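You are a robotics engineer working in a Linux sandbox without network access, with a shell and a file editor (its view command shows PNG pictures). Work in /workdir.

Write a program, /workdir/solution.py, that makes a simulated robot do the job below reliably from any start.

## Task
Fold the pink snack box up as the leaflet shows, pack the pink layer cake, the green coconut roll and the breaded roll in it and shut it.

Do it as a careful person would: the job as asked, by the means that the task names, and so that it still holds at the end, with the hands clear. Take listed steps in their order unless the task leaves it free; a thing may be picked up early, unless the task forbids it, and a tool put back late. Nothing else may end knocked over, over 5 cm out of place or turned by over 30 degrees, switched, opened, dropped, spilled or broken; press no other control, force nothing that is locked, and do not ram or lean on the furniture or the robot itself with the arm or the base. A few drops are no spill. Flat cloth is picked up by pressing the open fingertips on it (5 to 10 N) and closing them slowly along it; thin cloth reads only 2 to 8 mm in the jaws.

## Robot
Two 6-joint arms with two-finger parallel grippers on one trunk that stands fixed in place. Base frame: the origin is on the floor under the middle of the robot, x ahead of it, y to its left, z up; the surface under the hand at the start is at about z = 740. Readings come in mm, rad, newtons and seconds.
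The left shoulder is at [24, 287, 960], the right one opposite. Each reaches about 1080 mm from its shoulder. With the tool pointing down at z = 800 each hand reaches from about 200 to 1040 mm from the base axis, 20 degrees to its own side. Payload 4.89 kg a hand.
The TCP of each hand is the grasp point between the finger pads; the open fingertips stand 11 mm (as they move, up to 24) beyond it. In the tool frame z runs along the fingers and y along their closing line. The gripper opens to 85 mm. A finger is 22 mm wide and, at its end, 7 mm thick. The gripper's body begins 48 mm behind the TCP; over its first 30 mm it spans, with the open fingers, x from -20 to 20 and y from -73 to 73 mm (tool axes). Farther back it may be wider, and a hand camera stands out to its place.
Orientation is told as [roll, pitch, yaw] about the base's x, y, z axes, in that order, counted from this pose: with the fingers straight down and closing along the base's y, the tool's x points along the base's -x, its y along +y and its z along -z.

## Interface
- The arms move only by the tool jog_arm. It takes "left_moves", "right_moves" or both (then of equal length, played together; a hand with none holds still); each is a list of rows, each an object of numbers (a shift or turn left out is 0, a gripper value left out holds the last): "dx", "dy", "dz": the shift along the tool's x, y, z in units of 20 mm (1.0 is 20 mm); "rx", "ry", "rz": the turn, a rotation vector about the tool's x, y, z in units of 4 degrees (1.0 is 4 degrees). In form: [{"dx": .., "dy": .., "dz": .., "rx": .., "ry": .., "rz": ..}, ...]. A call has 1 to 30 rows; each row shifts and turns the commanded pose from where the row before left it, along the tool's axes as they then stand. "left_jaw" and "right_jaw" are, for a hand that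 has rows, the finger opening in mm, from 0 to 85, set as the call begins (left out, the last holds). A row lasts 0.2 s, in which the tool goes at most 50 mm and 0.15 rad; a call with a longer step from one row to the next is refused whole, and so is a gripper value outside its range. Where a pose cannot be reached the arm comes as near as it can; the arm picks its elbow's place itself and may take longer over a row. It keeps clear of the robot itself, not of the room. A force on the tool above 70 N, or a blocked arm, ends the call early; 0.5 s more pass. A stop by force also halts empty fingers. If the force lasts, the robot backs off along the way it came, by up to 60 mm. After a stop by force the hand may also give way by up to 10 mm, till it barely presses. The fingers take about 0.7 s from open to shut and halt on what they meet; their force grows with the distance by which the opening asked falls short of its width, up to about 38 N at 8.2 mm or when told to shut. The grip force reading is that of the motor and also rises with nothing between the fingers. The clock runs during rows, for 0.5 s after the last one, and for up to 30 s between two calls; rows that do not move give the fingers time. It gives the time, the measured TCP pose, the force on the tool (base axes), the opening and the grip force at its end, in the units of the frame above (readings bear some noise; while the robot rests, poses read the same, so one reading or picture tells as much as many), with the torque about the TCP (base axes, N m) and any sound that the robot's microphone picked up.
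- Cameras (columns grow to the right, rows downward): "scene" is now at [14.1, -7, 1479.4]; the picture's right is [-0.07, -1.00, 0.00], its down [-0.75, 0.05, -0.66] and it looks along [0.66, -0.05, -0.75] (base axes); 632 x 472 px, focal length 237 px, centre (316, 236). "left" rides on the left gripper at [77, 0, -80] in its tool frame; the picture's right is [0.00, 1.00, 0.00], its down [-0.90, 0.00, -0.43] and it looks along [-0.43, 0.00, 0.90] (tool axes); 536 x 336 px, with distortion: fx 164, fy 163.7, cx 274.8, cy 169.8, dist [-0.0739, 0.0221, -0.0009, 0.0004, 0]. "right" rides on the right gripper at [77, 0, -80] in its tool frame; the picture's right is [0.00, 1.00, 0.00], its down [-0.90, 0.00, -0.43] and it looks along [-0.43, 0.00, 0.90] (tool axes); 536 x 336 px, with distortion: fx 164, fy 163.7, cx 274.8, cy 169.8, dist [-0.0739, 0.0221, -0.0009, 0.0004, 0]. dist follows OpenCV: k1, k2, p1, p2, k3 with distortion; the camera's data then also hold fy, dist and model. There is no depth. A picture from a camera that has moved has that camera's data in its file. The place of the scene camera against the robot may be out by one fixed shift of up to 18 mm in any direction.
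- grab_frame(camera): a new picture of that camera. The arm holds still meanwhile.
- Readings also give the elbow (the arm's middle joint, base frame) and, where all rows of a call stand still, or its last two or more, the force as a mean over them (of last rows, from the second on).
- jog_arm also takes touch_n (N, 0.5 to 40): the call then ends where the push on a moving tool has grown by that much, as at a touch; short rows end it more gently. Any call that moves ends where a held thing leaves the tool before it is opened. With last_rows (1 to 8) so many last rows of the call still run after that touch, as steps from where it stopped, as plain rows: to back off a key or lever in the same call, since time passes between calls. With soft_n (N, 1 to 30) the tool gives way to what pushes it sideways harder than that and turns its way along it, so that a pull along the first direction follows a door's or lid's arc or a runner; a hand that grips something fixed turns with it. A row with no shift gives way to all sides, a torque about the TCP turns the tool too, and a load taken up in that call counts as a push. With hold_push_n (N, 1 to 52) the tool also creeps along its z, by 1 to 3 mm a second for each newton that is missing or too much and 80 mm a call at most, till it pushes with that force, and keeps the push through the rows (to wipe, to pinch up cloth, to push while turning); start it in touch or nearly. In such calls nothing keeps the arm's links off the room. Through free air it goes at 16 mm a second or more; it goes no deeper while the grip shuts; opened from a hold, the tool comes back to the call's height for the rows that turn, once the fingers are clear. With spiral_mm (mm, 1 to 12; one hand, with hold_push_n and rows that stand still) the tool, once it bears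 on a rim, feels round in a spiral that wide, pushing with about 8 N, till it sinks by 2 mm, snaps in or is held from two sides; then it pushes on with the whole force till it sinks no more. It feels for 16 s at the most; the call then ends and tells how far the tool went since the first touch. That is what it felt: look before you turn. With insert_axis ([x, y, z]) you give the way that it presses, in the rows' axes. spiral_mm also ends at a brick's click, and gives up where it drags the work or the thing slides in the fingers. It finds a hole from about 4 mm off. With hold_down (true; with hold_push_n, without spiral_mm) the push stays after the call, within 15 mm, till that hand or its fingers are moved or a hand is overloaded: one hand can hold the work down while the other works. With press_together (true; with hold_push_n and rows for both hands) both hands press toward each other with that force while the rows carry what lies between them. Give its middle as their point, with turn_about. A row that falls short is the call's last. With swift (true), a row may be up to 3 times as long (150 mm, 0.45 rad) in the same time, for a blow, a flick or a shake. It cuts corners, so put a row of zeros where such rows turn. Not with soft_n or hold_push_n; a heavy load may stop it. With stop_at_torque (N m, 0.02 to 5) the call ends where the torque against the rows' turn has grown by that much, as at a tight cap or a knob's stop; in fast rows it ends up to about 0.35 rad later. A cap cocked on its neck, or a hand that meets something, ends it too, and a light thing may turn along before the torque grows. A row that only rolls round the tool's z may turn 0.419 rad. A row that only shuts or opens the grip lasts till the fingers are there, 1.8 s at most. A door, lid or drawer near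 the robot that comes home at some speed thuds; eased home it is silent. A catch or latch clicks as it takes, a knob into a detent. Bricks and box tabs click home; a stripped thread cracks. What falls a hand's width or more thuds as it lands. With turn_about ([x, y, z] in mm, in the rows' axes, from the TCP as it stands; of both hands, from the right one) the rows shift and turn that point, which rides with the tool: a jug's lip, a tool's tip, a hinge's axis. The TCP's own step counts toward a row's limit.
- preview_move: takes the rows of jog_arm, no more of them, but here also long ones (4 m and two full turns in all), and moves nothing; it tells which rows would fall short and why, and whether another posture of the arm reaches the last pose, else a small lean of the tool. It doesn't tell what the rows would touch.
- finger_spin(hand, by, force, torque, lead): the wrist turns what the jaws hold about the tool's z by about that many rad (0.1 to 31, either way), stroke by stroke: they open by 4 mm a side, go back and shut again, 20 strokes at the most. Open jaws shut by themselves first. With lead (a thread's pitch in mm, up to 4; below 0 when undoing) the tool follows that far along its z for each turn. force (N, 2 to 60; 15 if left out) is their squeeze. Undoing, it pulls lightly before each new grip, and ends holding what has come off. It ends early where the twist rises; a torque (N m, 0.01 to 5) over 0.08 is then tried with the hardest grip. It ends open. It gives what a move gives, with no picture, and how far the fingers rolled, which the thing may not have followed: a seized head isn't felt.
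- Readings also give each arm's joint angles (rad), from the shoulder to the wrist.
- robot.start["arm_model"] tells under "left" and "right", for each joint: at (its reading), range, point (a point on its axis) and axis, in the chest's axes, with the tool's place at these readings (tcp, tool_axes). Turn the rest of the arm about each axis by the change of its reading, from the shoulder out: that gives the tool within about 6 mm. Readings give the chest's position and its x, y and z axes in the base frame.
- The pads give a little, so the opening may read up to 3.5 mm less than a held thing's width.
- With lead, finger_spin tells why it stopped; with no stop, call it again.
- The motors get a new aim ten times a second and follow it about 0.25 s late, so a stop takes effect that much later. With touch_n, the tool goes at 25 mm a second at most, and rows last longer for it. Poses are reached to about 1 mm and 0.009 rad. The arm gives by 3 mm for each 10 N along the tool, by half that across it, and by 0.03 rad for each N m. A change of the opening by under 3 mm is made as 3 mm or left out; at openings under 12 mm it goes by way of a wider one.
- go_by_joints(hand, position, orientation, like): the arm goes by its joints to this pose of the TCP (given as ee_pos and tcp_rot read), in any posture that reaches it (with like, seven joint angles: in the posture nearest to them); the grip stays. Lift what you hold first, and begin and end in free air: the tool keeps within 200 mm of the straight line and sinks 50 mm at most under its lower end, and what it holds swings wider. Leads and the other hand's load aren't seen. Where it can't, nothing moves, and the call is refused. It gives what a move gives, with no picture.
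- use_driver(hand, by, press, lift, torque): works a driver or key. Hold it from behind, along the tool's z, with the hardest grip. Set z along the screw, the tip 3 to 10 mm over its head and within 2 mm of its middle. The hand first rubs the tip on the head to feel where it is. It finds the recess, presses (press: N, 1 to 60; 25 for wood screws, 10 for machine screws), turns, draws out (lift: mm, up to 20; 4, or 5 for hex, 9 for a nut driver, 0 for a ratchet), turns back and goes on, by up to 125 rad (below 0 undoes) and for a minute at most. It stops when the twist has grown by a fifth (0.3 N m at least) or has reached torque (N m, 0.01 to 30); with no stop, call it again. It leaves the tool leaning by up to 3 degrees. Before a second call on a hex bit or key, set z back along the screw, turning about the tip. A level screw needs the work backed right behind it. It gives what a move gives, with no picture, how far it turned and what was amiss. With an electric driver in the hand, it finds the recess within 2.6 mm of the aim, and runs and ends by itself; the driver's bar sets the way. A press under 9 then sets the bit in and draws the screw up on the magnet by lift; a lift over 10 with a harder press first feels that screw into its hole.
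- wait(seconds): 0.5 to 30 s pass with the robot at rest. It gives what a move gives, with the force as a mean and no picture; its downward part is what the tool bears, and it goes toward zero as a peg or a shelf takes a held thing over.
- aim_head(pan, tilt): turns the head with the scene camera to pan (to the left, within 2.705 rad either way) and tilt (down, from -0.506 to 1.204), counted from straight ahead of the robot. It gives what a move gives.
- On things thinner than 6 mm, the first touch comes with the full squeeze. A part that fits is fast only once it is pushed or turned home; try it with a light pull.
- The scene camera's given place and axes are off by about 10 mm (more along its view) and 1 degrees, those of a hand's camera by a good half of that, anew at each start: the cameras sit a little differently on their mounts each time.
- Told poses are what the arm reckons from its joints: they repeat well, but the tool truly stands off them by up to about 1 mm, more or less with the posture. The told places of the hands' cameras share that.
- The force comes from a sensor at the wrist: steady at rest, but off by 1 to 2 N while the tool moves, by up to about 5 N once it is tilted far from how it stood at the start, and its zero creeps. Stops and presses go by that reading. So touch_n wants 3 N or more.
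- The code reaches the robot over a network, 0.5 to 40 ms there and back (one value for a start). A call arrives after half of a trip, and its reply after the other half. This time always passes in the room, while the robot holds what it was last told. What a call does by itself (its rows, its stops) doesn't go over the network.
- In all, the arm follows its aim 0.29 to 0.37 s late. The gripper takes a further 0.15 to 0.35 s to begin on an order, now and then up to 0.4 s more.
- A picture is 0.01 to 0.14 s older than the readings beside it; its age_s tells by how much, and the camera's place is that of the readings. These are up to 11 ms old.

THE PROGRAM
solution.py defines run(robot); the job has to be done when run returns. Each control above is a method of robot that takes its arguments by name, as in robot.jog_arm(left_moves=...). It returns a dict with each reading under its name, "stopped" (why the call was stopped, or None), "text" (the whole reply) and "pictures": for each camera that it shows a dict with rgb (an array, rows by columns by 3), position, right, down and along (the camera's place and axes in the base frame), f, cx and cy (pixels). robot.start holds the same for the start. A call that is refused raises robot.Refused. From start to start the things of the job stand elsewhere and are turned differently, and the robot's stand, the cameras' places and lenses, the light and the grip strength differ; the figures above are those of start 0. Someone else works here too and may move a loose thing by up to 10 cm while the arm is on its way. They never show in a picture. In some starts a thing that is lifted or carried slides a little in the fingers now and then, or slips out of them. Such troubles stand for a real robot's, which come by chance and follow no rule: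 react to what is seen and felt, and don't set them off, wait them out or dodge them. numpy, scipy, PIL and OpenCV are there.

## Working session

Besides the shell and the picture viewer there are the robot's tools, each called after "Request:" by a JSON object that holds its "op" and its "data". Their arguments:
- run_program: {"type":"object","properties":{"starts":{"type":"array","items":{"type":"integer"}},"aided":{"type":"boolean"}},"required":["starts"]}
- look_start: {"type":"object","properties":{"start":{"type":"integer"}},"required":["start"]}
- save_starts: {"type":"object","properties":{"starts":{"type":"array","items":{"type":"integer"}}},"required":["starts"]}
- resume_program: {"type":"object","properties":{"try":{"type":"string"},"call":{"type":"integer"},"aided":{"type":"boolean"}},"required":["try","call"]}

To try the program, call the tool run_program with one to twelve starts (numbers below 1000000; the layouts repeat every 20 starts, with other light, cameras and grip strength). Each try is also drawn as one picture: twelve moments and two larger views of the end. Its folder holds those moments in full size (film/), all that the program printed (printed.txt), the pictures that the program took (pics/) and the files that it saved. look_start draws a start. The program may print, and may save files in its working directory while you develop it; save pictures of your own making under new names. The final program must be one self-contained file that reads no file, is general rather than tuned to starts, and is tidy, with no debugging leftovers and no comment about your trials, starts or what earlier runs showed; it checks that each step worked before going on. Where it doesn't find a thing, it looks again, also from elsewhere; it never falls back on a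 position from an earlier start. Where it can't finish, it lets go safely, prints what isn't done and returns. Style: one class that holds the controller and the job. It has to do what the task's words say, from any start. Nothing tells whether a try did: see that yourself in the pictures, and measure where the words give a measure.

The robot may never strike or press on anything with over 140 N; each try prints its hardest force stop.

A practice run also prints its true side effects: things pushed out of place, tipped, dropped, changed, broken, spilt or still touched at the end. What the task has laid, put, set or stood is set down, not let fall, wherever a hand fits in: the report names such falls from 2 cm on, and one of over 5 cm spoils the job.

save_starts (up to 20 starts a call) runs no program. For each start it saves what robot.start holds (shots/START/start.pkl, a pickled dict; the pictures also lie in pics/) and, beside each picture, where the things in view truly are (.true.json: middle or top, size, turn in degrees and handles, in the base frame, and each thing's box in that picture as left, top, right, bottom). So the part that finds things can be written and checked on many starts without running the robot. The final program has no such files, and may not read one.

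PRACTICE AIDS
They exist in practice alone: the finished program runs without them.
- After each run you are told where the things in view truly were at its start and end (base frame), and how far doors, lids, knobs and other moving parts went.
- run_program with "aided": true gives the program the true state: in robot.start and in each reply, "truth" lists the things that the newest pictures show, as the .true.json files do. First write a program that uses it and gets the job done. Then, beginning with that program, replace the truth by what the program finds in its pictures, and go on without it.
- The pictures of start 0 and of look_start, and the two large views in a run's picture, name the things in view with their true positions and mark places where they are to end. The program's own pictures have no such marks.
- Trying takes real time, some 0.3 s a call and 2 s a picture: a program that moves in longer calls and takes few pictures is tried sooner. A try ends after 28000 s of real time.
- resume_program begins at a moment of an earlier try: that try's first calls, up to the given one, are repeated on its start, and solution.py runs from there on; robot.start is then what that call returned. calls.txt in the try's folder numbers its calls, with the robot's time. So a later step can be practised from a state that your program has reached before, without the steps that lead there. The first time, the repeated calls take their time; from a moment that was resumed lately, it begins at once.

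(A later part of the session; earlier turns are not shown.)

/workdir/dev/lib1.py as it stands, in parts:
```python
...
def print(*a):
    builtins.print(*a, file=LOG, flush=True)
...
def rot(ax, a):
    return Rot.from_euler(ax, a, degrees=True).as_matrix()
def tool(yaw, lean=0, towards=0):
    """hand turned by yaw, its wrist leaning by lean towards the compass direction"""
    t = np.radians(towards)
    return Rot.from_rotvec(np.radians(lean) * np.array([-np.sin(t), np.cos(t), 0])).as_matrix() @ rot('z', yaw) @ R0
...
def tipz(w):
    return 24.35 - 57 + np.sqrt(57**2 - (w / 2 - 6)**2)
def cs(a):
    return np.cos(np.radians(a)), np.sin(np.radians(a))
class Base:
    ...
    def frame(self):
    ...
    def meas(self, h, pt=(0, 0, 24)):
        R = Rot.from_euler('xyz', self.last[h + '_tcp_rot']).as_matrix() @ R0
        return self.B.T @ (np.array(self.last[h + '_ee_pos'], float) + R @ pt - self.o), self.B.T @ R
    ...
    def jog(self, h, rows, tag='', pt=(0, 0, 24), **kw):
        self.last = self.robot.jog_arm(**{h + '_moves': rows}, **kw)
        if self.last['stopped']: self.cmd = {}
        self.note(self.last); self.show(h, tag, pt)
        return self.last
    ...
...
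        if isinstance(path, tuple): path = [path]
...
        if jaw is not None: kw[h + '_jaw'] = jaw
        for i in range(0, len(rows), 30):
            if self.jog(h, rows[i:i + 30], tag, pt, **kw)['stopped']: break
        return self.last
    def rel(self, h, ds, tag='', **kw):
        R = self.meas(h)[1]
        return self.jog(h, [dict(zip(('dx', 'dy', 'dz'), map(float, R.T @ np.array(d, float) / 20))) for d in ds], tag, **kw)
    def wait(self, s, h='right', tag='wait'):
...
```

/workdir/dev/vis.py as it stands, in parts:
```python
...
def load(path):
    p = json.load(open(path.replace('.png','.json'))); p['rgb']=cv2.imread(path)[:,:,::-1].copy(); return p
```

```bash
cd /workdir && ls && ls dev runs v | head -100 && cat dev/lib1.py && cat dev/steps.py && cat dev/pr && cat dev/vis.py
```

```text
dev
pics
runs
shots
solution.py
start0
v
dev:
lib0.py
lib1.py
pr
steps.py
vis.py

runs:
002_start0
003_start0
004_start0
005_start0
006_start0
007_start0
008_start0
009_start0
010_start19
011_start19
012_start19
013_start19
014_start19
015_start12
015_start19

v:
a.png
b.png
import numpy as np, cv2, pickle
from scipy.spatial.transform import Rotation as Rot
np.set_printoptions(precision=1, suppress=True, linewidth=200)
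import builtins
LOG = open('log.txt', 'w')
def print(*a):
    builtins.print(*a, file=LOG, flush=True)
R0 = np.diag([-1.0, 1.0, -1.0])
def rot(ax, a):
    return Rot.from_euler(ax, a, degrees=True).as_matrix()
def tool(yaw, lean=0, towards=0):
    """hand turned by yaw, its wrist leaning by lean towards the compass direction"""
    t = np.radians(towards)
    return Rot.from_rotvec(np.radians(lean) * np.array([-np.sin(t), np.cos(t), 0])).as_matrix() @ rot('z', yaw) @ R0
SHORT = {'back wall':'BW','left side':'LS','right side':'RS','left back ear':'LBE','right back ear':'RBE','left front ear':'LFE','right front ear':'RFE','lid':'LID','front wall':'FW','wall top':'WT','inner wall':'IW','left lid wing':'LW','right lid wing':'RW','lid flap':'FL'}
def tipz(w):
    return 24.35 - 57 + np.sqrt(57**2 - (w / 2 - 6)**2)
def cs(a):
    return np.cos(np.radians(a)), np.sin(np.radians(a))
class Base:
    def __init__(self, robot):
        self.robot = robot
        self.last = robot.start if 'left_ee_pos' in robot.start else robot.wait(seconds=0.5)
        self.truth = {}
        self.note(self.last)
        self.frame()
        self.cmd = {}
    def note(self, r):
        t = r.get('truth') or []
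        if isinstance(t, dict): t = t['things']
        self.seen = {x['name']: x for x in t}
        self.truth.update(self.seen)
    def frame(self):
        b = self.truth['pink snack box']
        self.o = np.array([*b['centre'][:2], 740.]); self.B = rot('z', b['yaw'])
        M = {'back wall': (0, 66.6), 'front wall': (0, -66.6), 'left side': (-86.6, 0), 'right side': (86.6, 0)}
        num = den = 0
        for n in ('back wall', 'front wall', 'left side', 'right side', 'lid', 'lid flap', 'wall top', 'inner wall'):
            x = self.seen.get('pink snack box ' + n)
            for k in ('centre', 'pivot') if x else ():
                v = self.B.T @ (np.array(x[k]) - self.o)
                num += v[0] * v[1] * (1 if 'side' in n else -1); den += v[0]**2 + v[1]**2
        self.B = rot('z', b['yaw'] + np.clip(np.degrees(num / (den + 1e4)), -.5, .5))
    def angles(self):
        b = self.seen.get('pink snack box', {})
        return ' '.join('%s=%.1f' % (s, self.seen['pink snack box ' + n]['now']) for n, s in SHORT.items() if 'pink snack box ' + n in self.seen and self.seen['pink snack box ' + n]['now'] and abs(self.seen['pink snack box ' + n]['now']) > .15) + ' box %s %s %s' % (b.get('centre'), b.get('yaw'), b.get('tilt'))
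    def meas(self, h, pt=(0, 0, 24)):
        R = Rot.from_euler('xyz', self.last[h + '_tcp_rot']).as_matrix() @ R0
        return self.B.T @ (np.array(self.last[h + '_ee_pos'], float) + R @ pt - self.o), self.B.T @ R
    def rows(self, h, path, pt, step, ang, sync):
        p0, Ra = self.meas(h, pt)
        if not sync and h in self.cmd:
            p0, Ra = self.cmd[h]; p0 = self.B.T @ (p0 + Ra @ pt - self.o); Ra = self.B.T @ Ra
        rows = []
        for p, R in path:
            p = np.array(p, float)
            if R is None: R = Ra
            rv = Rot.from_matrix(Ra.T @ R).as_rotvec()
            n = max(1, int(np.ceil(np.linalg.norm(p - p0) / step)), int(np.ceil(np.degrees(np.linalg.norm(rv)) / ang)))
            d = (p - p0) / n
            for i in range(n):
                Rb = Ra @ Rot.from_rotvec(rv / n).as_matrix()
                t = Ra.T @ (d - Rb @ pt + Ra @ pt) / 20
                rows.append(dict(zip(('dx', 'dy', 'dz', 'rx', 'ry', 'rz'), map(float, [*t, *np.degrees(rv / n) / 4]))))
                Ra = Rb
            p0 = p
        self.cmd[h] = (self.o + self.B @ (p0 - Ra @ pt), self.B @ Ra)
        return rows
    def jog(self, h, rows, tag='', pt=(0, 0, 24), **kw):
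        self.last = self.robot.jog_arm(**{h + '_moves': rows}, **kw)
        if self.last['stopped']: self.cmd = {}
        self.note(self.last); self.show(h, tag, pt)
        return self.last
    def show(self, h, tag='', pt=(0, 0, 24)):
        if tag or self.last['stopped']: print('%.1f' % self.last['time_s'], tag, h[0], self.meas(h, pt)[0], 'Fl', self.B.T @ self.last['left_force'], 'Fr', self.B.T @ self.last['right_force'], 'w', self.last[h + '_gripper_width'], self.angles(), (self.last['stopped'] or '')[:70], self.last.get('sound', ''))
    def go(self, h, path, pt=(0, 0, 24), step=30., ang=7., jaw=None, tag='', sync=True, **kw):
        if isinstance(path, tuple): path = [path]
        rows = self.rows(h, path, np.array(pt, float), step, ang, sync)
        if jaw is not None: kw[h + '_jaw'] = jaw
        for i in range(0, len(rows), 30):
            if self.jog(h, rows[i:i + 30], tag, pt, **kw)['stopped']: break
        return self.last
    def rel(self, h, ds, tag='', **kw):
        R = self.meas(h)[1]
        return self.jog(h, [dict(zip(('dx', 'dy', 'dz'), map(float, R.T @ np.array(d, float) / 20))) for d in ds], tag, **kw)
    def wait(self, s, h='right', tag='wait'):
        self.last = self.robot.wait(seconds=s); self.note(self.last); self.show(h, tag)
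    def snap(self, cam, name):
        r = self.robot.grab_frame(camera=cam); self.note(r)
        pickle.dump(r['pictures'][cam], open(name + '.pkl', 'wb'))
        print('snap', name, self.angles())
        return r
def hold(b, h, x, y, lean=35, w=30, depth=9):
    L = tool(-90, lean, 90) if h == 'left' else tool(90, lean, -90)
    pt = [11, 0, tipz(w)]
    b.go(h, [([x, y, 70], L), ([x, y, 6], L)], jaw=w, pt=pt)
    b.go(h, ([x, y, 3 - depth], L), step=3, pt=pt, tag='hold')
def side(b, s):
    R = tool(0); pt = np.array([11 * s, 0, 24]); y = 0
    b.go('right', [([143 * s, -100, 110], R), ([143 * s, y, 60], R), ([143 * s, y, 4], R)], jaw=0, pt=pt)
    b.frame()
    b.go('right', ([141 * s, y, -.5], R), pt=pt)
    b.go('right', ([131 * s, y, -.5], R), pt=pt, sync=False, step=2, tag='edge')
    b.go('right', ([130.5 * s, y, 6], R), pt=pt, sync=False, step=1.5, tag='pre')
    b.go('right', [([131 * s, y, 2], R), ([141 * s, y, 2], R), ([141 * s, y, -.5], R)], pt=pt, sync=False, step=2, tag='off')
    b.go('right', ([131 * s, y, -.5], R), pt=pt, sync=False, step=2, tag='edge')
    def P(a, r, y=0):
        c, n = cs(a)
        return ([s * (86.6 + r * c + 1.5 * n), y, 1 + r * n - 1.5 * c], R)
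    b.go('right', [P(a, 43.5) for a in np.arange(2, 21, 2)], pt=pt, sync=False, tag='20')
    b.go('right', [P(a, 43.5 + (a - 20) / 8) for a in np.arange(23, 48, 3)], pt=pt, sync=False, tag='47')
    b.go('right', [P(a, np.interp(a, [50, 60, 90], [46, 43, 42]), np.interp(a, [60, 100], [0, -25])) for a in np.arange(50, 136, 5)], pt=pt, sync=False, tag='135')
    for t in (0, 3, 10, 30) if s > 0 else (0,):
        if t:
            b.go('right', [P(a, 42, -25) for a in np.arange(65, 136, 10)], pt=pt, sync=False)
            b.wait(t)
        b.go('right', [P(a, 42, -25) for a in np.arange(125, 50, -10)], pt=pt, sync=False, tag='rest')
    b.go('right', [([120 * s, -40, 70], R), ([120 * s, -110, 110], R)], pt=pt)
def ear(b, h, s, e):
    R = tool(90 if h == 'right' else -90); w = 85
    pt = np.array([0, 0, 11]); z = 16
    def P(x, y): return ([s * (x + 42.5), e * y, z], R)
    b.go(h, [([s * 158, e * 95, 90], R), P(116, 95)], jaw=85, pt=pt, step=20)
    b.frame()
    for x, y in ((100, 95), (85, 92), (70, 82), (58, 65), (55, 50), (60, 36)):
        b.go(h, P(x, y), pt=pt, step=5, tag='ear')
    for w in (50, 30, 15, 8):
        b.go(h, ([s * (92 - w * .2), e * 36, z + tipz(w) - 11], R), pt=pt, step=2, tag='pinch', jaw=w)
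    b.wait(1, h)
    b.go(h, ([s * 78, e * 36, z + 13], R), pt=pt, step=3, tag='open', jaw=70)
    b.go(h, ([s * 78, e * 36, 90], R), pt=pt, step=10, tag='up')
#!/bin/bash
d=$(ls -d /workdir/runs/* | tail -${1:-1} | head -1); echo $d; cut -c1-${2:-200} $d/log.txt | sed 's/\.0,/,/g; s/  */ /g'
import numpy as np, cv2, pickle, json, glob
def project(pic, P):
    d = np.asarray(P, float) - pic['position']
    z = d @ np.asarray(pic['along']); x = d @ np.asarray(pic['right']) / z; y = d @ np.asarray(pic['down']) / z
    r2 = x*x+y*y
    if 'dist' in pic:
        k1,k2,p1,p2,k3 = pic['dist']
        g = 1+k1*r2+k2*r2*r2+k3*r2**3
        x, y = x*g+2*p1*x*y+p2*(r2+2*x*x), y*g+p1*(r2+2*y*y)+2*p2*x*y
    uv = np.stack([pic['f']*x+pic['cx'], pic.get('fy',pic['f'])*y+pic['cy']], -1)
    uv[z<=1] = -1e4
    return uv
def load(path):
    p = json.load(open(path.replace('.png','.json'))); p['rgb']=cv2.imread(path)[:,:,::-1].copy(); return p
```

View /workdir/start0/pics/000_scene.png

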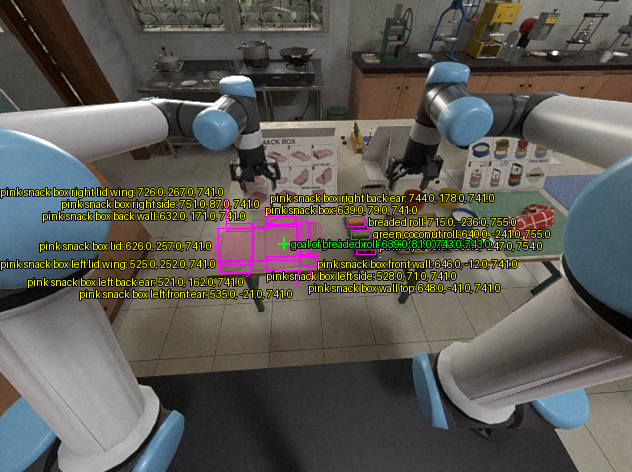

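```bash
cd /workdir && ls runs/002_start0 runs/002_start0/pics runs/003_start0/pics runs/004_start0 | head -80; python3 -c "
import json
d=json.load(open('shots/0/pics/'+[f for f in __import__('os').listdir('shots/0/pics') if 'left.true' in f][0]))
print(json.dumps(d)[:5000])
"
```

```text
runs/002_start0:
blank0.pkl
blank1.pkl
blank2.pkl
blank3.pkl
blank4.pkl
blank5.pkl
blank6.pkl
blank7.pkl
calls.txt
film
film.png
leaf0.pkl
leaf1.pkl
leaf2.pkl
leaf3.pkl
leaf4.pkl
leaf5.pkl
leaf6.pkl
leaf7.pkl
leaf8.pkl
pics
printed.txt
solution.py

runs/002_start0/pics:
000_left.json
000_left.png
000_right.json
000_right.png
000_scene.json
000_scene.png
003_left.json
003_left.png
006_left.json
006_left.png
008_left.json
008_left.png
012_left.json
012_left.png
014_left.json
014_left.png
016_left.json
016_left.png
020_left.json
020_left.png
022_left.json
022_left.png
024_left.json
024_left.png
029_left.json
029_left.png
032_left.json
032_left.png
034_left.json
034_left.png
036_left.json
036_left.png
039_left.json
039_left.png
041_left.json
041_left.png
043_left.json
043_left.png
046_left.json
046_left.png

runs/003_start0/pics:
000_left.json
000_left.png
000_right.json
000_right.png
000_scene.json
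000_scene.png
004_left.json
004_left.png
006_left.json
006_left.png
008_left.json
008_left.png
{"time_s": 0.0, "things": [{"name": "pink snack box", "centre": [639.0, 79.0, 741.0], "size": [173.0, 133.0, 3.0], "yaw": 4.0, "tilt": 0, "foot_top_z": [740.0, 743.0], "box": [213, 78, 290, 170]}, {"name": "pink layer cake", "centre": [565.0, -247.0, 754.0], "size": [66.0, 32.0, 21.0], "yaw": -90.0, "tilt": 0, "foot_top_z": [744.0, 765.0], "box": [48, 82, 107, 102]}, {"name": "pink snack box inside", "top": [639.0, 81.0, 743.0], "size": [146.0, 96.0], "yaw": 4.0}, {"name": "green coconut roll", "centre": [640.0, -241.0, 755.0], "size": [72.0, 30.0, 22.0], "yaw": -86.0, "tilt": 0, "foot_top_z": [744.0, 766.0], "box": [81, 124, 122, 141]}, {"name": "breaded roll", "centre": [715.0, -236.0, 755.0], "size": [70.0, 32.0, 22.0], "yaw": -82.0, "tilt": 0, "foot_top_z": [744.0, 766.0], "box": [101, 156, 137, 174]}, {"name": "pink snack box back wall", "centre": [632.0, 171.0, 741.0], "moves": "turns", "axis": [1.0, 0.07, 0.0], "pivot": [634.0, 145.0, 741.0], "now": -0.0, "shut_open": [90.0, 0.0], "box": [286, 77, 315, 166]}, {"name": "pink snack box left side", "centre": [528.0, 71.0, 741.0], "moves": "turns", "axis": [-0.07, 1.0, 0.0], "pivot": [553.0, 73.0, 741.0], "now": -0.0, "shut_open": [90.0, 0.0], "box": [209, 47, 284, 86]}, {"name": "pink snack box left back ear", "centre": [521.0, 162.0, 741.0], "handles": [[530.0, 184.0, 741.0]], "moves": "turns", "axis": [1.0, 0.07, 0.0], "pivot": [523.0, 134.0, 741.0], "now": 0.0, "shut_open": [90.0, 0.0], "box": [282, 46, 317, 78]}, {"name": "pink snack box right side", "centre": [751.0, 87.0, 741.0], "moves": "turns", "axis": [0.07, -1.0, 0.0], "pivot": [726.0, 86.0, 741.0], "now": -0.0, "shut_open": [90.0, 0.0], "box": [232, 166, 290, 188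]}, {"name": "pink snack box right back ear", "centre": [744.0, 178.0, 741.0], "handles": [[738.0, 199.0, 741.0]], "moves": "turns", "axis": [1.0, 0.07, 0.0], "pivot": [746.0, 150.0, 741.0], "now": 0.0, "shut_open": [90.0, 0.0], "box": [288, 165, 314, 185]}, {"name": "pink snack box lid", "centre": [626.0, 257.0, 741.0], "moves": "turns", "axis": [1.0, 0.07, 0.0], "pivot": [631.0, 195.0, 741.0], "now": -0.0, "shut_open": [90.0, 0.0], "box": [311, 74, 383, 163]}, {"name": "pink snack box front wall", "centre": [646.0, -12.0, 741.0], "moves": "turns", "axis": [-1.0, -0.07, 0.0], "pivot": [644.0, 13.0, 741.0], "now": -0.0, "shut_open": [90.0, 0.0], "box": [187, 85, 231, 172]}, {"name": "pink snack box wall top", "centre": [648.0, -41.0, 741.0], "moves": "turns", "axis": [-1.0, -0.07, 0.0], "pivot": [648.0, -37.0, 741.0], "now": -0.0, "shut_open": [90.0, 0.0], "box": [184, 90, 210, 170]}, {"name": "pink snack box left lid wing", "centre": [525.0, 252.0, 741.0], "handles": [[509.0, 263.0, 741.0]], "moves": "turns", "axis": [-0.07, 1.0, 0.0], "pivot": [544.0, 251.0, 741.0], "now": 0.0, "shut_open": [90.0, 0.0], "box": [317, 48, 378, 81]}, {"name": "pink snack box right lid wing", "centre": [726.0, 267.0, 741.0], "handles": [[741.0, 280.0, 741.0]], "moves": "turns", "axis": [0.07, -1.0, 0.0], "pivot": [708.0, 263.0, 741.0], "now": 0.0, "shut_open": [90.0, 0.0], "box": [315, 159, 364, 178]}, {"name": "pink snack box left front ear", "centre": [535.0, -21.0, 741.0], "handles": [[547.0, -43.0, 741.0]], "moves": "turns", "axis": [-1.0, -0.07, 0.0], "pivot": [532.0, 8.0, 741.0], "now": -0.0, "shut_open": [90.0, 0.0], "box": [178, 56, 216, 87]}]}
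```

```bash
cd /workdir && python3 -c "
import pickle,cv2,numpy as np
ims=[pickle.load(open('runs/002_start0/leaf%d.pkl'%i,'rb'))['rgb'] for i in range(9)]
im=np.vstack([np.hstack(ims[i*3:i*3+3]) for i in range(3)])
cv2.imwrite('v/a.png',im[:,:,::-1])
print(im.shape)
"
```

```text
(1008, 1608, 3)
```

View /workdir/v/a.png

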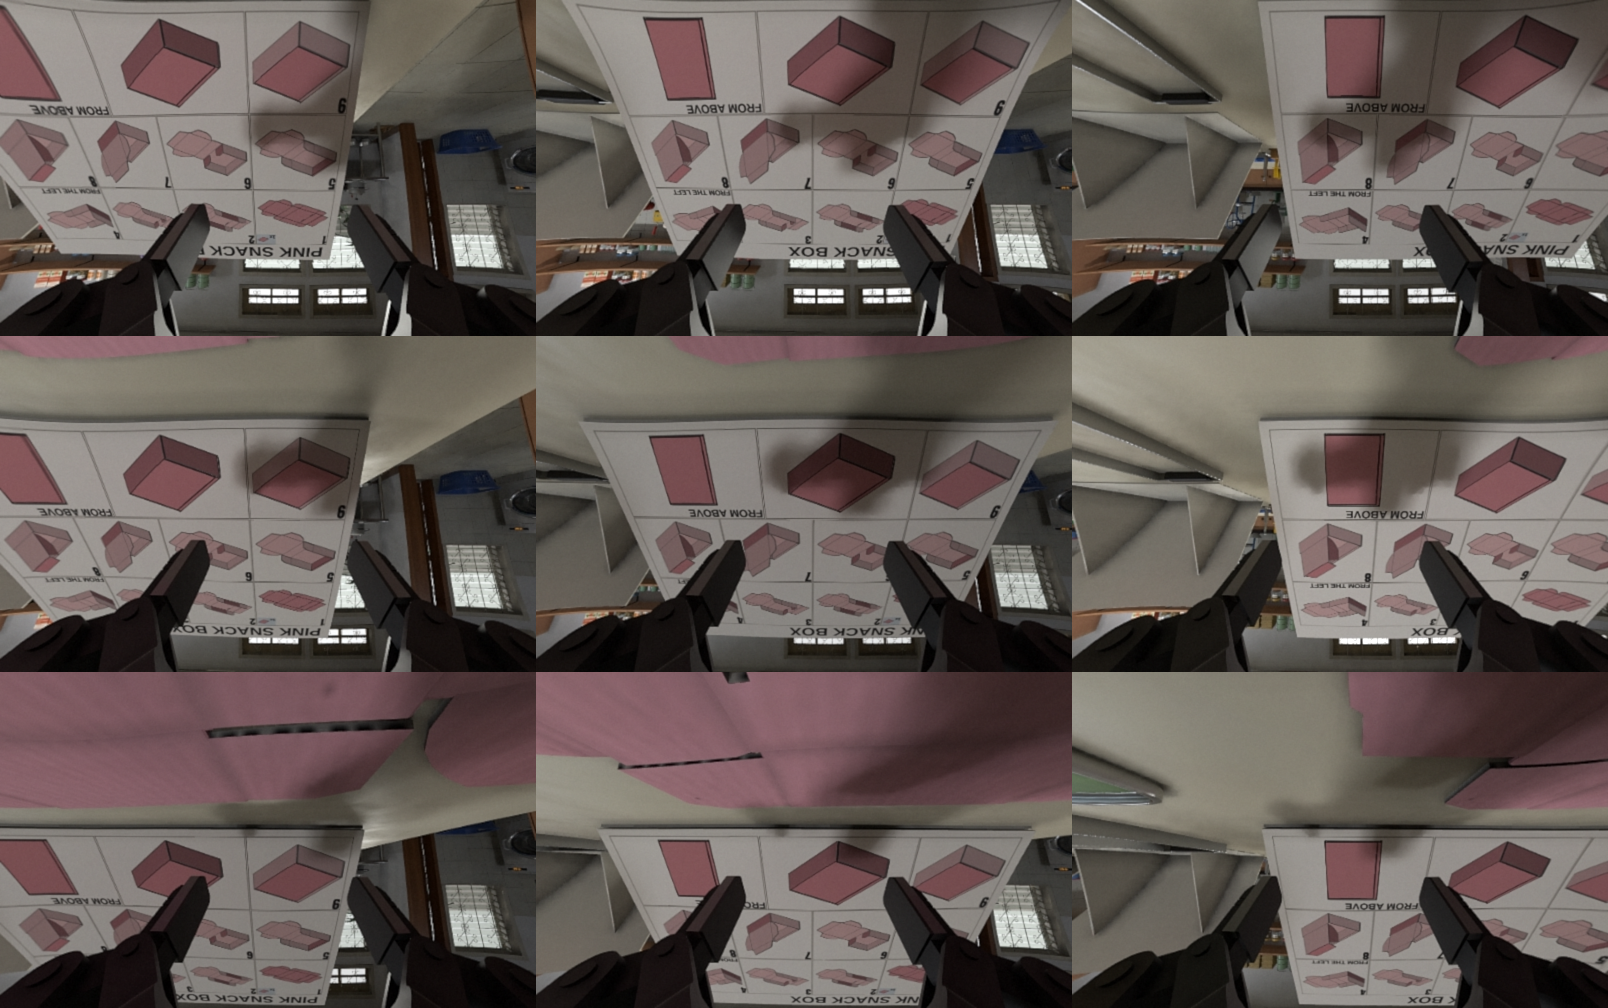

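```bash
cd /workdir && cat > dev/steps.py <<'EOF'
def hold(b, h, x, y, lean=40, w=85, depth=12):
    L = tool(-90, lean, 90) if h == 'left' else tool(90, lean, -90)
    pt = [11, 0, tipz(w)]
    p = b.meas(h, pt)[0]
    if p[2] < 8:
        b.go(h, [([p[0], p[1], 12], L), ([x, y, 12], L), ([x, y, 6], L)], jaw=w, pt=pt, step=12)
    else:
        b.go(h, [([x, y, 70], L), ([x, y, 6], L)], jaw=w, pt=pt)
    b.go(h, ([x, y, 3 - depth], L), step=3, pt=pt, tag='hold')
def side(b, s):
    R = tool(0); pt = np.array([11 * s, 0, 24]); y = -10
    b.go('right', [([143 * s, -100, 110], R), ([143 * s, y, 60], R), ([143 * s, y, 4], R)], jaw=0, pt=pt)
    b.frame()
    b.go('right', ([141 * s, y, -.5], R), pt=pt)
    b.go('right', ([130 * s, y, -.5], R), pt=pt, sync=False, step=2, tag='edge')
    b.go('right', ([130 * s, y, 6], R), pt=pt, sync=False, step=1.5, tag='pre')
    b.go('right', [([131 * s, y, 2], R), ([141 * s, y, 2], R), ([141 * s, y, -.5], R)], pt=pt, sync=False, step=2)
    b.go('right', ([130 * s, y, -.5], R), pt=pt, sync=False, step=2, tag='edge')
    def P(a, r, y=y):
        c, n = cs(a)
        return ([s * (86.6 + r * c + 1.5 * n), y, 1 + r * n - 1.5 * c], R)
    b.go('right', [P(a, 43) for a in np.arange(2, 21, 2)], pt=pt, sync=False, tag='20')
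    b.go('right', [P(a, 43 + (a - 20) / 8) for a in np.arange(23, 48, 3)], pt=pt, sync=False, tag='47')
    b.go('right', [P(a, np.interp(a, [50, 60, 90], [46, 43, 42]), np.interp(a, [60, 100], [y, -25])) for a in np.arange(50, 136, 5)], pt=pt, sync=False, tag='135')
    b.wait(8, tag='')
    b.go('right', [P(a, 42, -25) for a in np.arange(125, 60, -10)], pt=pt, sync=False, tag='rest')
    b.go('right', [([115 * s, -40, 70], R), ([115 * s, -110, 110], R)], pt=pt)
def ear(b, h, s, e, amax, out):
    R = tool(90 if h == 'right' else -90)
    def P(a, z=14, dx=0):
        c, n = cs(a)
        d = 1.5 + 10.5 * abs(c) + 11 * abs(n)
        return ([s * (86.6 + out + dx - 36 * n + d * c), e * (63.2 + 36 * c + d * n), z], R)
    b.go(h, [P(0, 90, 20), P(0, 14, 20)], jaw=0, step=20)
    b.frame()
    b.go(h, [P(a) for a in np.arange(0, 91, 10)], step=8, tag='ear90')
    b.go(h, [P(a) for a in np.linspace(100, amax, 8)], step=8, tag='earmax', sync=False)
    b.wait(5, h, tag='')
    b.go(h, [P(a) for a in np.linspace(amax, 80, 8)] + [P(80, 90)], step=15, tag='earrest')
def front_lift(b):
    R = tool(90); pt = np.array([-11, 0, 24]); E = -171.5
    def P(d, z): return ([0, E + d, z], R)
    b.go('right', [P(-8, 90), P(-8, 4)], jaw=0, pt=pt)
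    b.frame()
    b.go('right', P(-5, -.5), pt=pt)
    b.go('right', P(6.5, -.5), pt=pt, sync=False, step=2, tag='edge')
    b.go('right', P(6.5, 8), pt=pt, sync=False, step=1.5, tag='pre')
    b.go('right', [P(6, 2), P(-5, 2), P(-5, -.5), P(6.5, -.5)], pt=pt, sync=False, step=2, tag='edge')
    def Q(a, r):
        c, n = cs(a)
        return ([0, -66.5 - r * c - 1.5 * n, 1 + r * n - 1.5 * c], R)
    for a0 in range(0, 100, 20):
        b.go('right', [Q(a, np.interp(a, [0, 30, 60, 100], [98.5, 97, 93, 85])) for a in np.arange(a0 + 2, a0 + 21, 2)], pt=pt, sync=False, tag='fw%d' % (a0 + 20))
EOF
cat dev/lib1.py dev/steps.py > solution.py; cat >> solution.py <<'EOF'
def run(robot):
    b = Base(robot)
    hold(b, 'left', -25, 15)
    side(b, 1)
    hold(b, 'left', 25, 15)
    side(b, -1)
    hold(b, 'left', 0, 15)
    ear(b, 'right', -1, -1, 150, 2.5)
    ear(b, 'right', 1, -1, 150, 2.5)
    front_lift(b)
EOF
```

```text
(no output)
```

Request:
{"op": "run_program", "data": {"starts": [19], "aided": true}}

```text
start 19: the program ran to its end; ended at 141 s after 50 calls; force stops 0; side effects: kue box is still touched; picture: runs/016_start19/film.png
truly, at the start (base frame, mm): pink snack box middle [595.0, 20.0, 741.0], turned 2.0 degrees; pink layer cake middle [575.0, -220.0, 754.0], turned -97.0 degrees; pink snack box inside top [595.0, 21.0, 743.0], turned 2.0 degrees; green coconut roll middle [650.0, -224.0, 755.0], turned -93.0 degrees; breaded roll middle [725.0, -228.0, 755.0], turned -89.0 degrees; pink snack box back wall middle [591.0, 111.0, 741.0], turned to -0.0 degrees (shut 90.0, open 0.0); pink snack box left back ear middle [480.0, 106.0, 741.0], turned to 0.0 degrees (shut 90.0, open 0.0); pink snack box lid middle [588.0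, 198.0, 741.0], turned to -0.0 degrees (shut 90.0, open 0.0); steel cake dish middle [650.0, -224.0, 744.0], turned -93.0 degrees; pink snack box left lid wing middle [487.0, 196.0, 741.0], turned to 0.0 degrees (shut 90.0, open 0.0); pink snack box left side middle [483.0, 15.0, 741.0], turned to -0.0 degrees (shut 90.0, open 0.0); square bamboo tray middle [638.0, -480.0, 751.0], turned -90.0 degrees; pink snack box right back ear middle [703.0, 115.0, 741.0], turned to 0.0 degrees (shut 90.0, open 0.0); pink snack box lid flap middle [584.0, 280.0, 741.0], turned to 0.0 degrees (shut 90.0, open 0.0); pink snack box right lid wing middle [688.0, 205.0, 741.0], turned to 0.0 degrees (shut 90.0, open 0.0); pink snack box inner wall middle [601.0, -128.0, 741.0], turned to -0.0 degrees (shut 90.0, open 0.0)
truly, at the end (base frame, mm): pink snack box middle [621.0, 24.0, 741.0], turned 5.0 degrees; pink layer cake middle [577.0, -206.0, 754.0], turned -98.0 degrees; pink snack box inside top [621.0, 25.0, 743.0], turned 5.0 degrees; green coconut roll middle [652.0, -211.0, 755.0], turned -94.0 degrees; breaded roll middle [726.0, -216.0, 755.0], turned -90.0 degrees; pink snack box back wall middle [613.0, 115.0, 741.0], turned to 0.0 degrees (shut 90.0, open 0.0); pink snack box right side middle [714.0, 32.0, 766.0], turned to 73.0 degrees (shut 90.0, open 0.0); pink snack box right front ear middle [692.0, -36.0, 774.0], turned to 85.1 degrees (shut 90.0, open 0.0); pink snack box left side middle [521.0, 15.0, 763.0], turned to 57.3 degrees (shut 90.0, open 0.0); pink snack box left front ear middle [551.0, -50.0, 778.0], turned to 82.1 degrees (shut 90.0, open 0.0); pink snack box front wall middle [629.0, -68.0, 742.0], turned to 0.0 degrees (shut 90.0, open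 0.0); pink snack box wall top middle [631.0, -96.0, 742.0], turned to -0.0 degrees (shut 90.0, open 0.0); pink snack box right back ear middle [706.0, 123.0, 765.0], turned to 0.0 degrees (shut 90.0, open 0.0); pink snack box left back ear middle [513.0, 106.0, 763.0], turned to 0.0 degrees (shut 90.0, open 0.0); pink snack box inner wall middle [633.0, -124.0, 742.0], turned to -0.0 degrees (shut 90.0, open 0.0); pink snack box lid middle [605.0, 201.0, 742.0], turned to -0.0 degrees (shut 90.0, open 0.0)
truly, parts that move: pink snack box back wall turns from 90 (shut) to 0 (open) degrees: -0 at the start, -0 to -0 on the way, 0 at the end; pink snack box left back ear turns from 90 (shut) to 0 (open) degrees: 0 at the start, 0 to 0 on the way, 0 at the end; pink snack box lid turns from 90 (shut) to 0 (open) degrees: -0 at the start, -0 to -0 on the way, -0 at the end; pink snack box left lid wing turns from 90 (shut) to 0 (open) degrees: 0 at the start, 0 to 0 on the way, 0 at the end; pink snack box left side turns from 90 (shut) to 0 (open) degrees: -0 at the start, -0 to 107.1 on the way, 57.3 at the end; pink snack box right back ear turns from 90 (shut) to 0 (open) degrees: 0 at the start, 0 to 0 on the way, 0 at the end; pink snack box lid flap turns from 90 (shut) to 0 (open) degrees: 0 at the start, 0 to 0 on the way, 0 at the end; pink snack box right lid wing turns from 90 (shut) to 0 (open) degrees: 0 at the start, 0 to 0 on the way, 0 at the end
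```

```bash
cd /workdir && dev/pr
```

```text
/workdir/runs/016_start19
5.9 hold l [-24.8 14.5 1.5] Fl [-4.8 -0. 27. ] Fr [-0.4 0.2 0. ] w 85.7 box [595, 20, 741.0] 2.0 0 
12.5 edge r [136.3 -10.5 1.1] Fl [-6.2 0.2 28.3] Fr [14. 0.5 -0.1] w 0.0 RS=1.0 box [595, 19, 741.0] 2.0 0 
14.2 pre r [135.3 -10.6 6.9] Fl [-6.7 0.1 28. ] Fr [11.2 -0.6 -0.9] w 0.0 RS=7.8 box [595, 19, 741.0] 2.0 0 
18.6 edge r [135.9 -10. 0.9] Fl [-6.5 0.1 28.1] Fr [12.1 1.1 -0.2] w 0.0 RS=2.3 box [595, 19, 741.0] 2.0 0 
21.2 20 r [132.7 -10.1 16.4] Fl [-7.3 0.2 28.6] Fr [12.1 1.3 0.5] w 0.0 RS=20.2 box [594, 19, 741.0] 2.0 0 
23.6 47 r [121.7 -10.5 34.6] Fl [-6.4 -0.3 27.9] Fr [ 4.8 -1.2 0.1] w 0.0 RS=45.2 box [594, 19, 741.0] 2.0 0 
27.9 135 r [ 59. -25.2 33.4] Fl [-6.1 0.1 28. ] Fr [2.5 0.4 1.4] w 0.0 RS=131.6 box [594, 19, 741.0] 2.0 0 
38.5 rest r [106.7 -25.4 38.8] Fl [-5.2 -0.3 27.6] Fr [-0.3 0.3 0.1] w 0.0 RS=77.6 box [595, 19, 741.0] 2.0 0 
44.5 hold l [24.5 15.1 1.4] Fl [-12.4 -1.3 41.6] Fr [-0.5 0.5 0.1] w 85.7 RS=77.4 box [618, 21, 741.0] 3.0 0 
50.9 edge r [-133.8 -10.5 -1. ] Fl [-4. -0.7 40.2] Fr [-11.5 0.8 1.9] w 0.0 RS=77.4 box [620, 22, 741.0] 3.0 0 
52.5 pre r [-133. -10.5 4.1] Fl [-3.7 -0.8 39.9] Fr [-9.7 0.7 -1. ] w 0.0 LS=5.6 RS=77.4 box [621, 22, 741.0] 4.0 0 
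57.0 edge r [-133.5 -10.2 -1.4] Fl [-3.2 -0.8 39.8] Fr [-10.7 0.4 0.4] w 0.0 LS=0.2 RS=77.4 box [621, 22, 741.0] 3.0 0 
59.6 20 r [-131.3 -10. 12.3] Fl [-3. -1. 39.7] Fr [-8.6 1.5 -1.7] w 0.0 LS=15.9 RS=77.4 box [621, 22, 741.0] 3.0 0 
62.0 47 r [-120.7 -10.8 32.7] Fl [-3.6 -0.9 40. ] Fr [-4.7 1.6 -0.9] w 0.0 LS=42.2 RS=77.4 box [622, 22, 741.0] 3.0 0 
66.3 135 r [-68.2 -26. 40.7] Fl [15.2 -0.4 34.2] Fr [-35.5 -4.2 29.1] w 0.0 LS=106.7 RS=77.4 box [625, 23, 741.0] 4.0 0 
76.8 rest r [-105.9 -26.4 38.8] Fl [ 1.2 0.2 37.4] Fr [0. 0.5 0. ] w 0.0 LS=62.3 RS=77.4 box [626, 24, 741.0] 5.0 0 
81.1 hold l [ 0.7 15.3 0.4] Fl [ 0.3 2.1 45.4] Fr [-0.2 0.6 -0.1] w 86.8 LS=62.2 RS=77.4 box [621, 24, 741.0] 5.0 0 
88.5 ear90 r [-53. -75.5 15.5] Fl [ 0.4 1.7 45. ] Fr [-0.6 -1. 1.7] w 0.0 LS=81.6 RS=77.4 LFE=90.9 box [621, 24, 741.0] 5.0 0 
90.8 earmax r [-57.3 -40.1 15.2] Fl [ 0.1 1.9 45.5] Fr [ 0.2 -0.3 0.1] w 0.0 LS=57.8 RS=77.4 LFE=141.1 box [621, 24, 741.0] 5.0 0 
99.7 earrest r [-55.9 -83.7 89.5] Fl [ 0.9 1.9 45. ] Fr [ 0. 0.3 -0.5] w 0.0 LS=57.4 RS=77.4 LFE=82.1 box [621, 24, 741.0] 5.0 0 
106.2 ear90 r [ 53. -75.4 14.1] Fl [ 0.6 1.9 45.3] Fr [ 0.3 -0.8 -0.3] w 0.0 LS=57.4 RS=88.2 LFE=82.1 RFE=91.0 box [621, 24, 741.0] 5.0 0 
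108.4 earmax r [ 56.9 -39.3 14.3] Fl [ 0.6 1.3 44.9] Fr [-0.5 -0.1 0.2] w 0.0 LS=57.4 RS=73.4 LFE=82.1 RFE=146.1 box [621, 24, 741.0] 5.0 0 
117.3 earrest r [ 56.2 -83.2 90. ] Fl [ 0.8 1.1 45. ] Fr [-0.4 0.4 -0.2] w 0.0 LS=57.4 RS=73.0 LFE=82.1 RFE=85.1 box [621, 24, 741.0] 5.0 0 
122.2 edge r [ 2.4 -168.1 7.2] Fl [ 1.5 1.1 44.2] Fr [-0.8 -8.6 26.4] w 0.0 LS=57.4 RS=73.0 LFE=82.1 RFE=85.1 box [621, 24, 741.0] 5.0 0 
124.0 pre r [ 1.6 -166.1 7.8] Fl [ 0.8 1.3 44.9] Fr [ 2.7 -3.1 8.5] w 0.0 LS=57.4 RS=73.0 LFE=82.1 RFE=85.1 box [621, 24, 741.0] 5.0 0 
128.2 edge r [ 2.3 -168.3 7.3] Fl [ 1.7 1.1 44.1] Fr [-1.9 -9. 26.5] w 0.0 LS=57.4 RS=73.0 LFE=82.1 RFE=85.1 box [621, 24, 741.0] 5.0 0 
130.9 fw20 r [ -0.2 -158.4 29.8] Fl [ 0.5 1.1 44.9] Fr [-0.2 0.1 -0.3] w 0.0 LS=57.3 RS=73.0 LFE=82.1 RFE=85.1 box [621, 24, 741.0] 5.0 0 
133.5 fw40 r [ -0.3 -140.3 57.9] Fl [ 0.5 1.2 44.8] Fr [-0.1 0.1 0.1] w 0.0 LS=57.3 RS=73.0 LFE=82.1 RFE=85.1 box [621, 24, 741.0] 5.0 0 
136.1 fw60 r [ 0.3 -114.3 77.4] Fl [ 0.8 1. 45.4] Fr [-0.5 0. -0.1] w 0.0 LS=57.3 RS=73.0 LFE=82.1 RFE=85.1 box [621, 24, 741.0] 5.0 0 
138.7 fw80 r [ -0.3 -83.3 85.3] Fl [ 1. 0.6 44.9] Fr [-0.1 0.4 -0.4] w 0.0 LS=57.3 RS=73.0 LFE=82.1 RFE=85.1 box [621, 24, 741.0] 5.0 0 
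141.3 fw100 r [ 0.1 -53.7 81.7] Fl [ 0.2 0.9 45.2] Fr [-0.1 0.2 -0.1] w 0.0 LS=57.3 RS=73.0 LFE=82.1 RFE=85.1 box [621, 24, 741.0] 5.0 0 
```

```bash
cd /workdir && python3 - <<'EOF'
s=open('dev/steps.py').read()
s=s.replace("""        b.go(h, [([p[0], p[1], 12], L), ([x, y, 12], L), ([x, y, 6], L)], jaw=w, pt=pt, step=12)
""","""        b.go(h, ([p[0], p[1], 12], L), pt=pt, step=6, sync=False)
        b.go(h, [([x, y, 12], L), ([x, y, 6], L)], jaw=w, pt=pt, step=12)
""")
s+='''
def drag(b, goal, yaw, depth=4, w=0):
    pts = {'left': np.array([30, 170, 0.]), 'right': np.array([0, -10, 0.])}
    Rs = {'left': tool(-90), 'right': tool(90)}
    pt = np.array([0, 0, tipz(w)])
    for h in pts:
        b.go(h, [(pts[h] + [0, 0, 150], Rs[h]), (pts[h] + [0, 0, 7], Rs[h])], jaw=w, pt=pt)
    for h in pts:
        b.go(h, (pts[h] + [0, 0, 3 - depth], Rs[h]), step=3, pt=pt, tag='press')
    y0 = np.degrees(np.arctan2(b.B[1, 0], b.B[0, 0]))
    d = b.B.T @ (np.array([*goal, 740.]) - b.o)
    rows = {}
    for h in pts:
        path = [(d * t + rot('z', (yaw - y0) * t) @ (pts[h] + [0, 0, 3 - depth]), rot('z', (yaw - y0) * t) @ Rs[h]) for t in np.linspace(0, 1, 21)[1:]]
        rows[h] = b.rows(h, path, pt, 99, 99, False)
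    b.jog('left', rows['left'], 'dragged', right_moves=rows['right'])
    for h in pts:
        b.rel(h, [[0, 0, 10], [0, 0, 30], [0, 0, 40], [0, 0, 40]])
    b.frame()
'''
for t in ("'edge'","'pre'","'47'","'ear90'"):
    s=s.replace(", tag="+t,"")
open('dev/steps.py','w').write(s)
EOF
cat dev/lib1.py dev/steps.py > solution.py; cat >> solution.py <<'EOF'
def run(robot):
    b = Base(robot)
    drag(b, (615, 70), -6)
    b.go('right', ([0, -130, 130], tool(45)))
    hold(b, 'left', -25, 15)
    side(b, 1)
    hold(b, 'left', 22, 15)
    side(b, -1)
    hold(b, 'left', 0, 15)
    ear(b, 'right', -1, -1, 150, 2.5)
    ear(b, 'right', 1, -1, 150, 2.5)
    front_lift(b)
EOF
```

```text
(no output)
```

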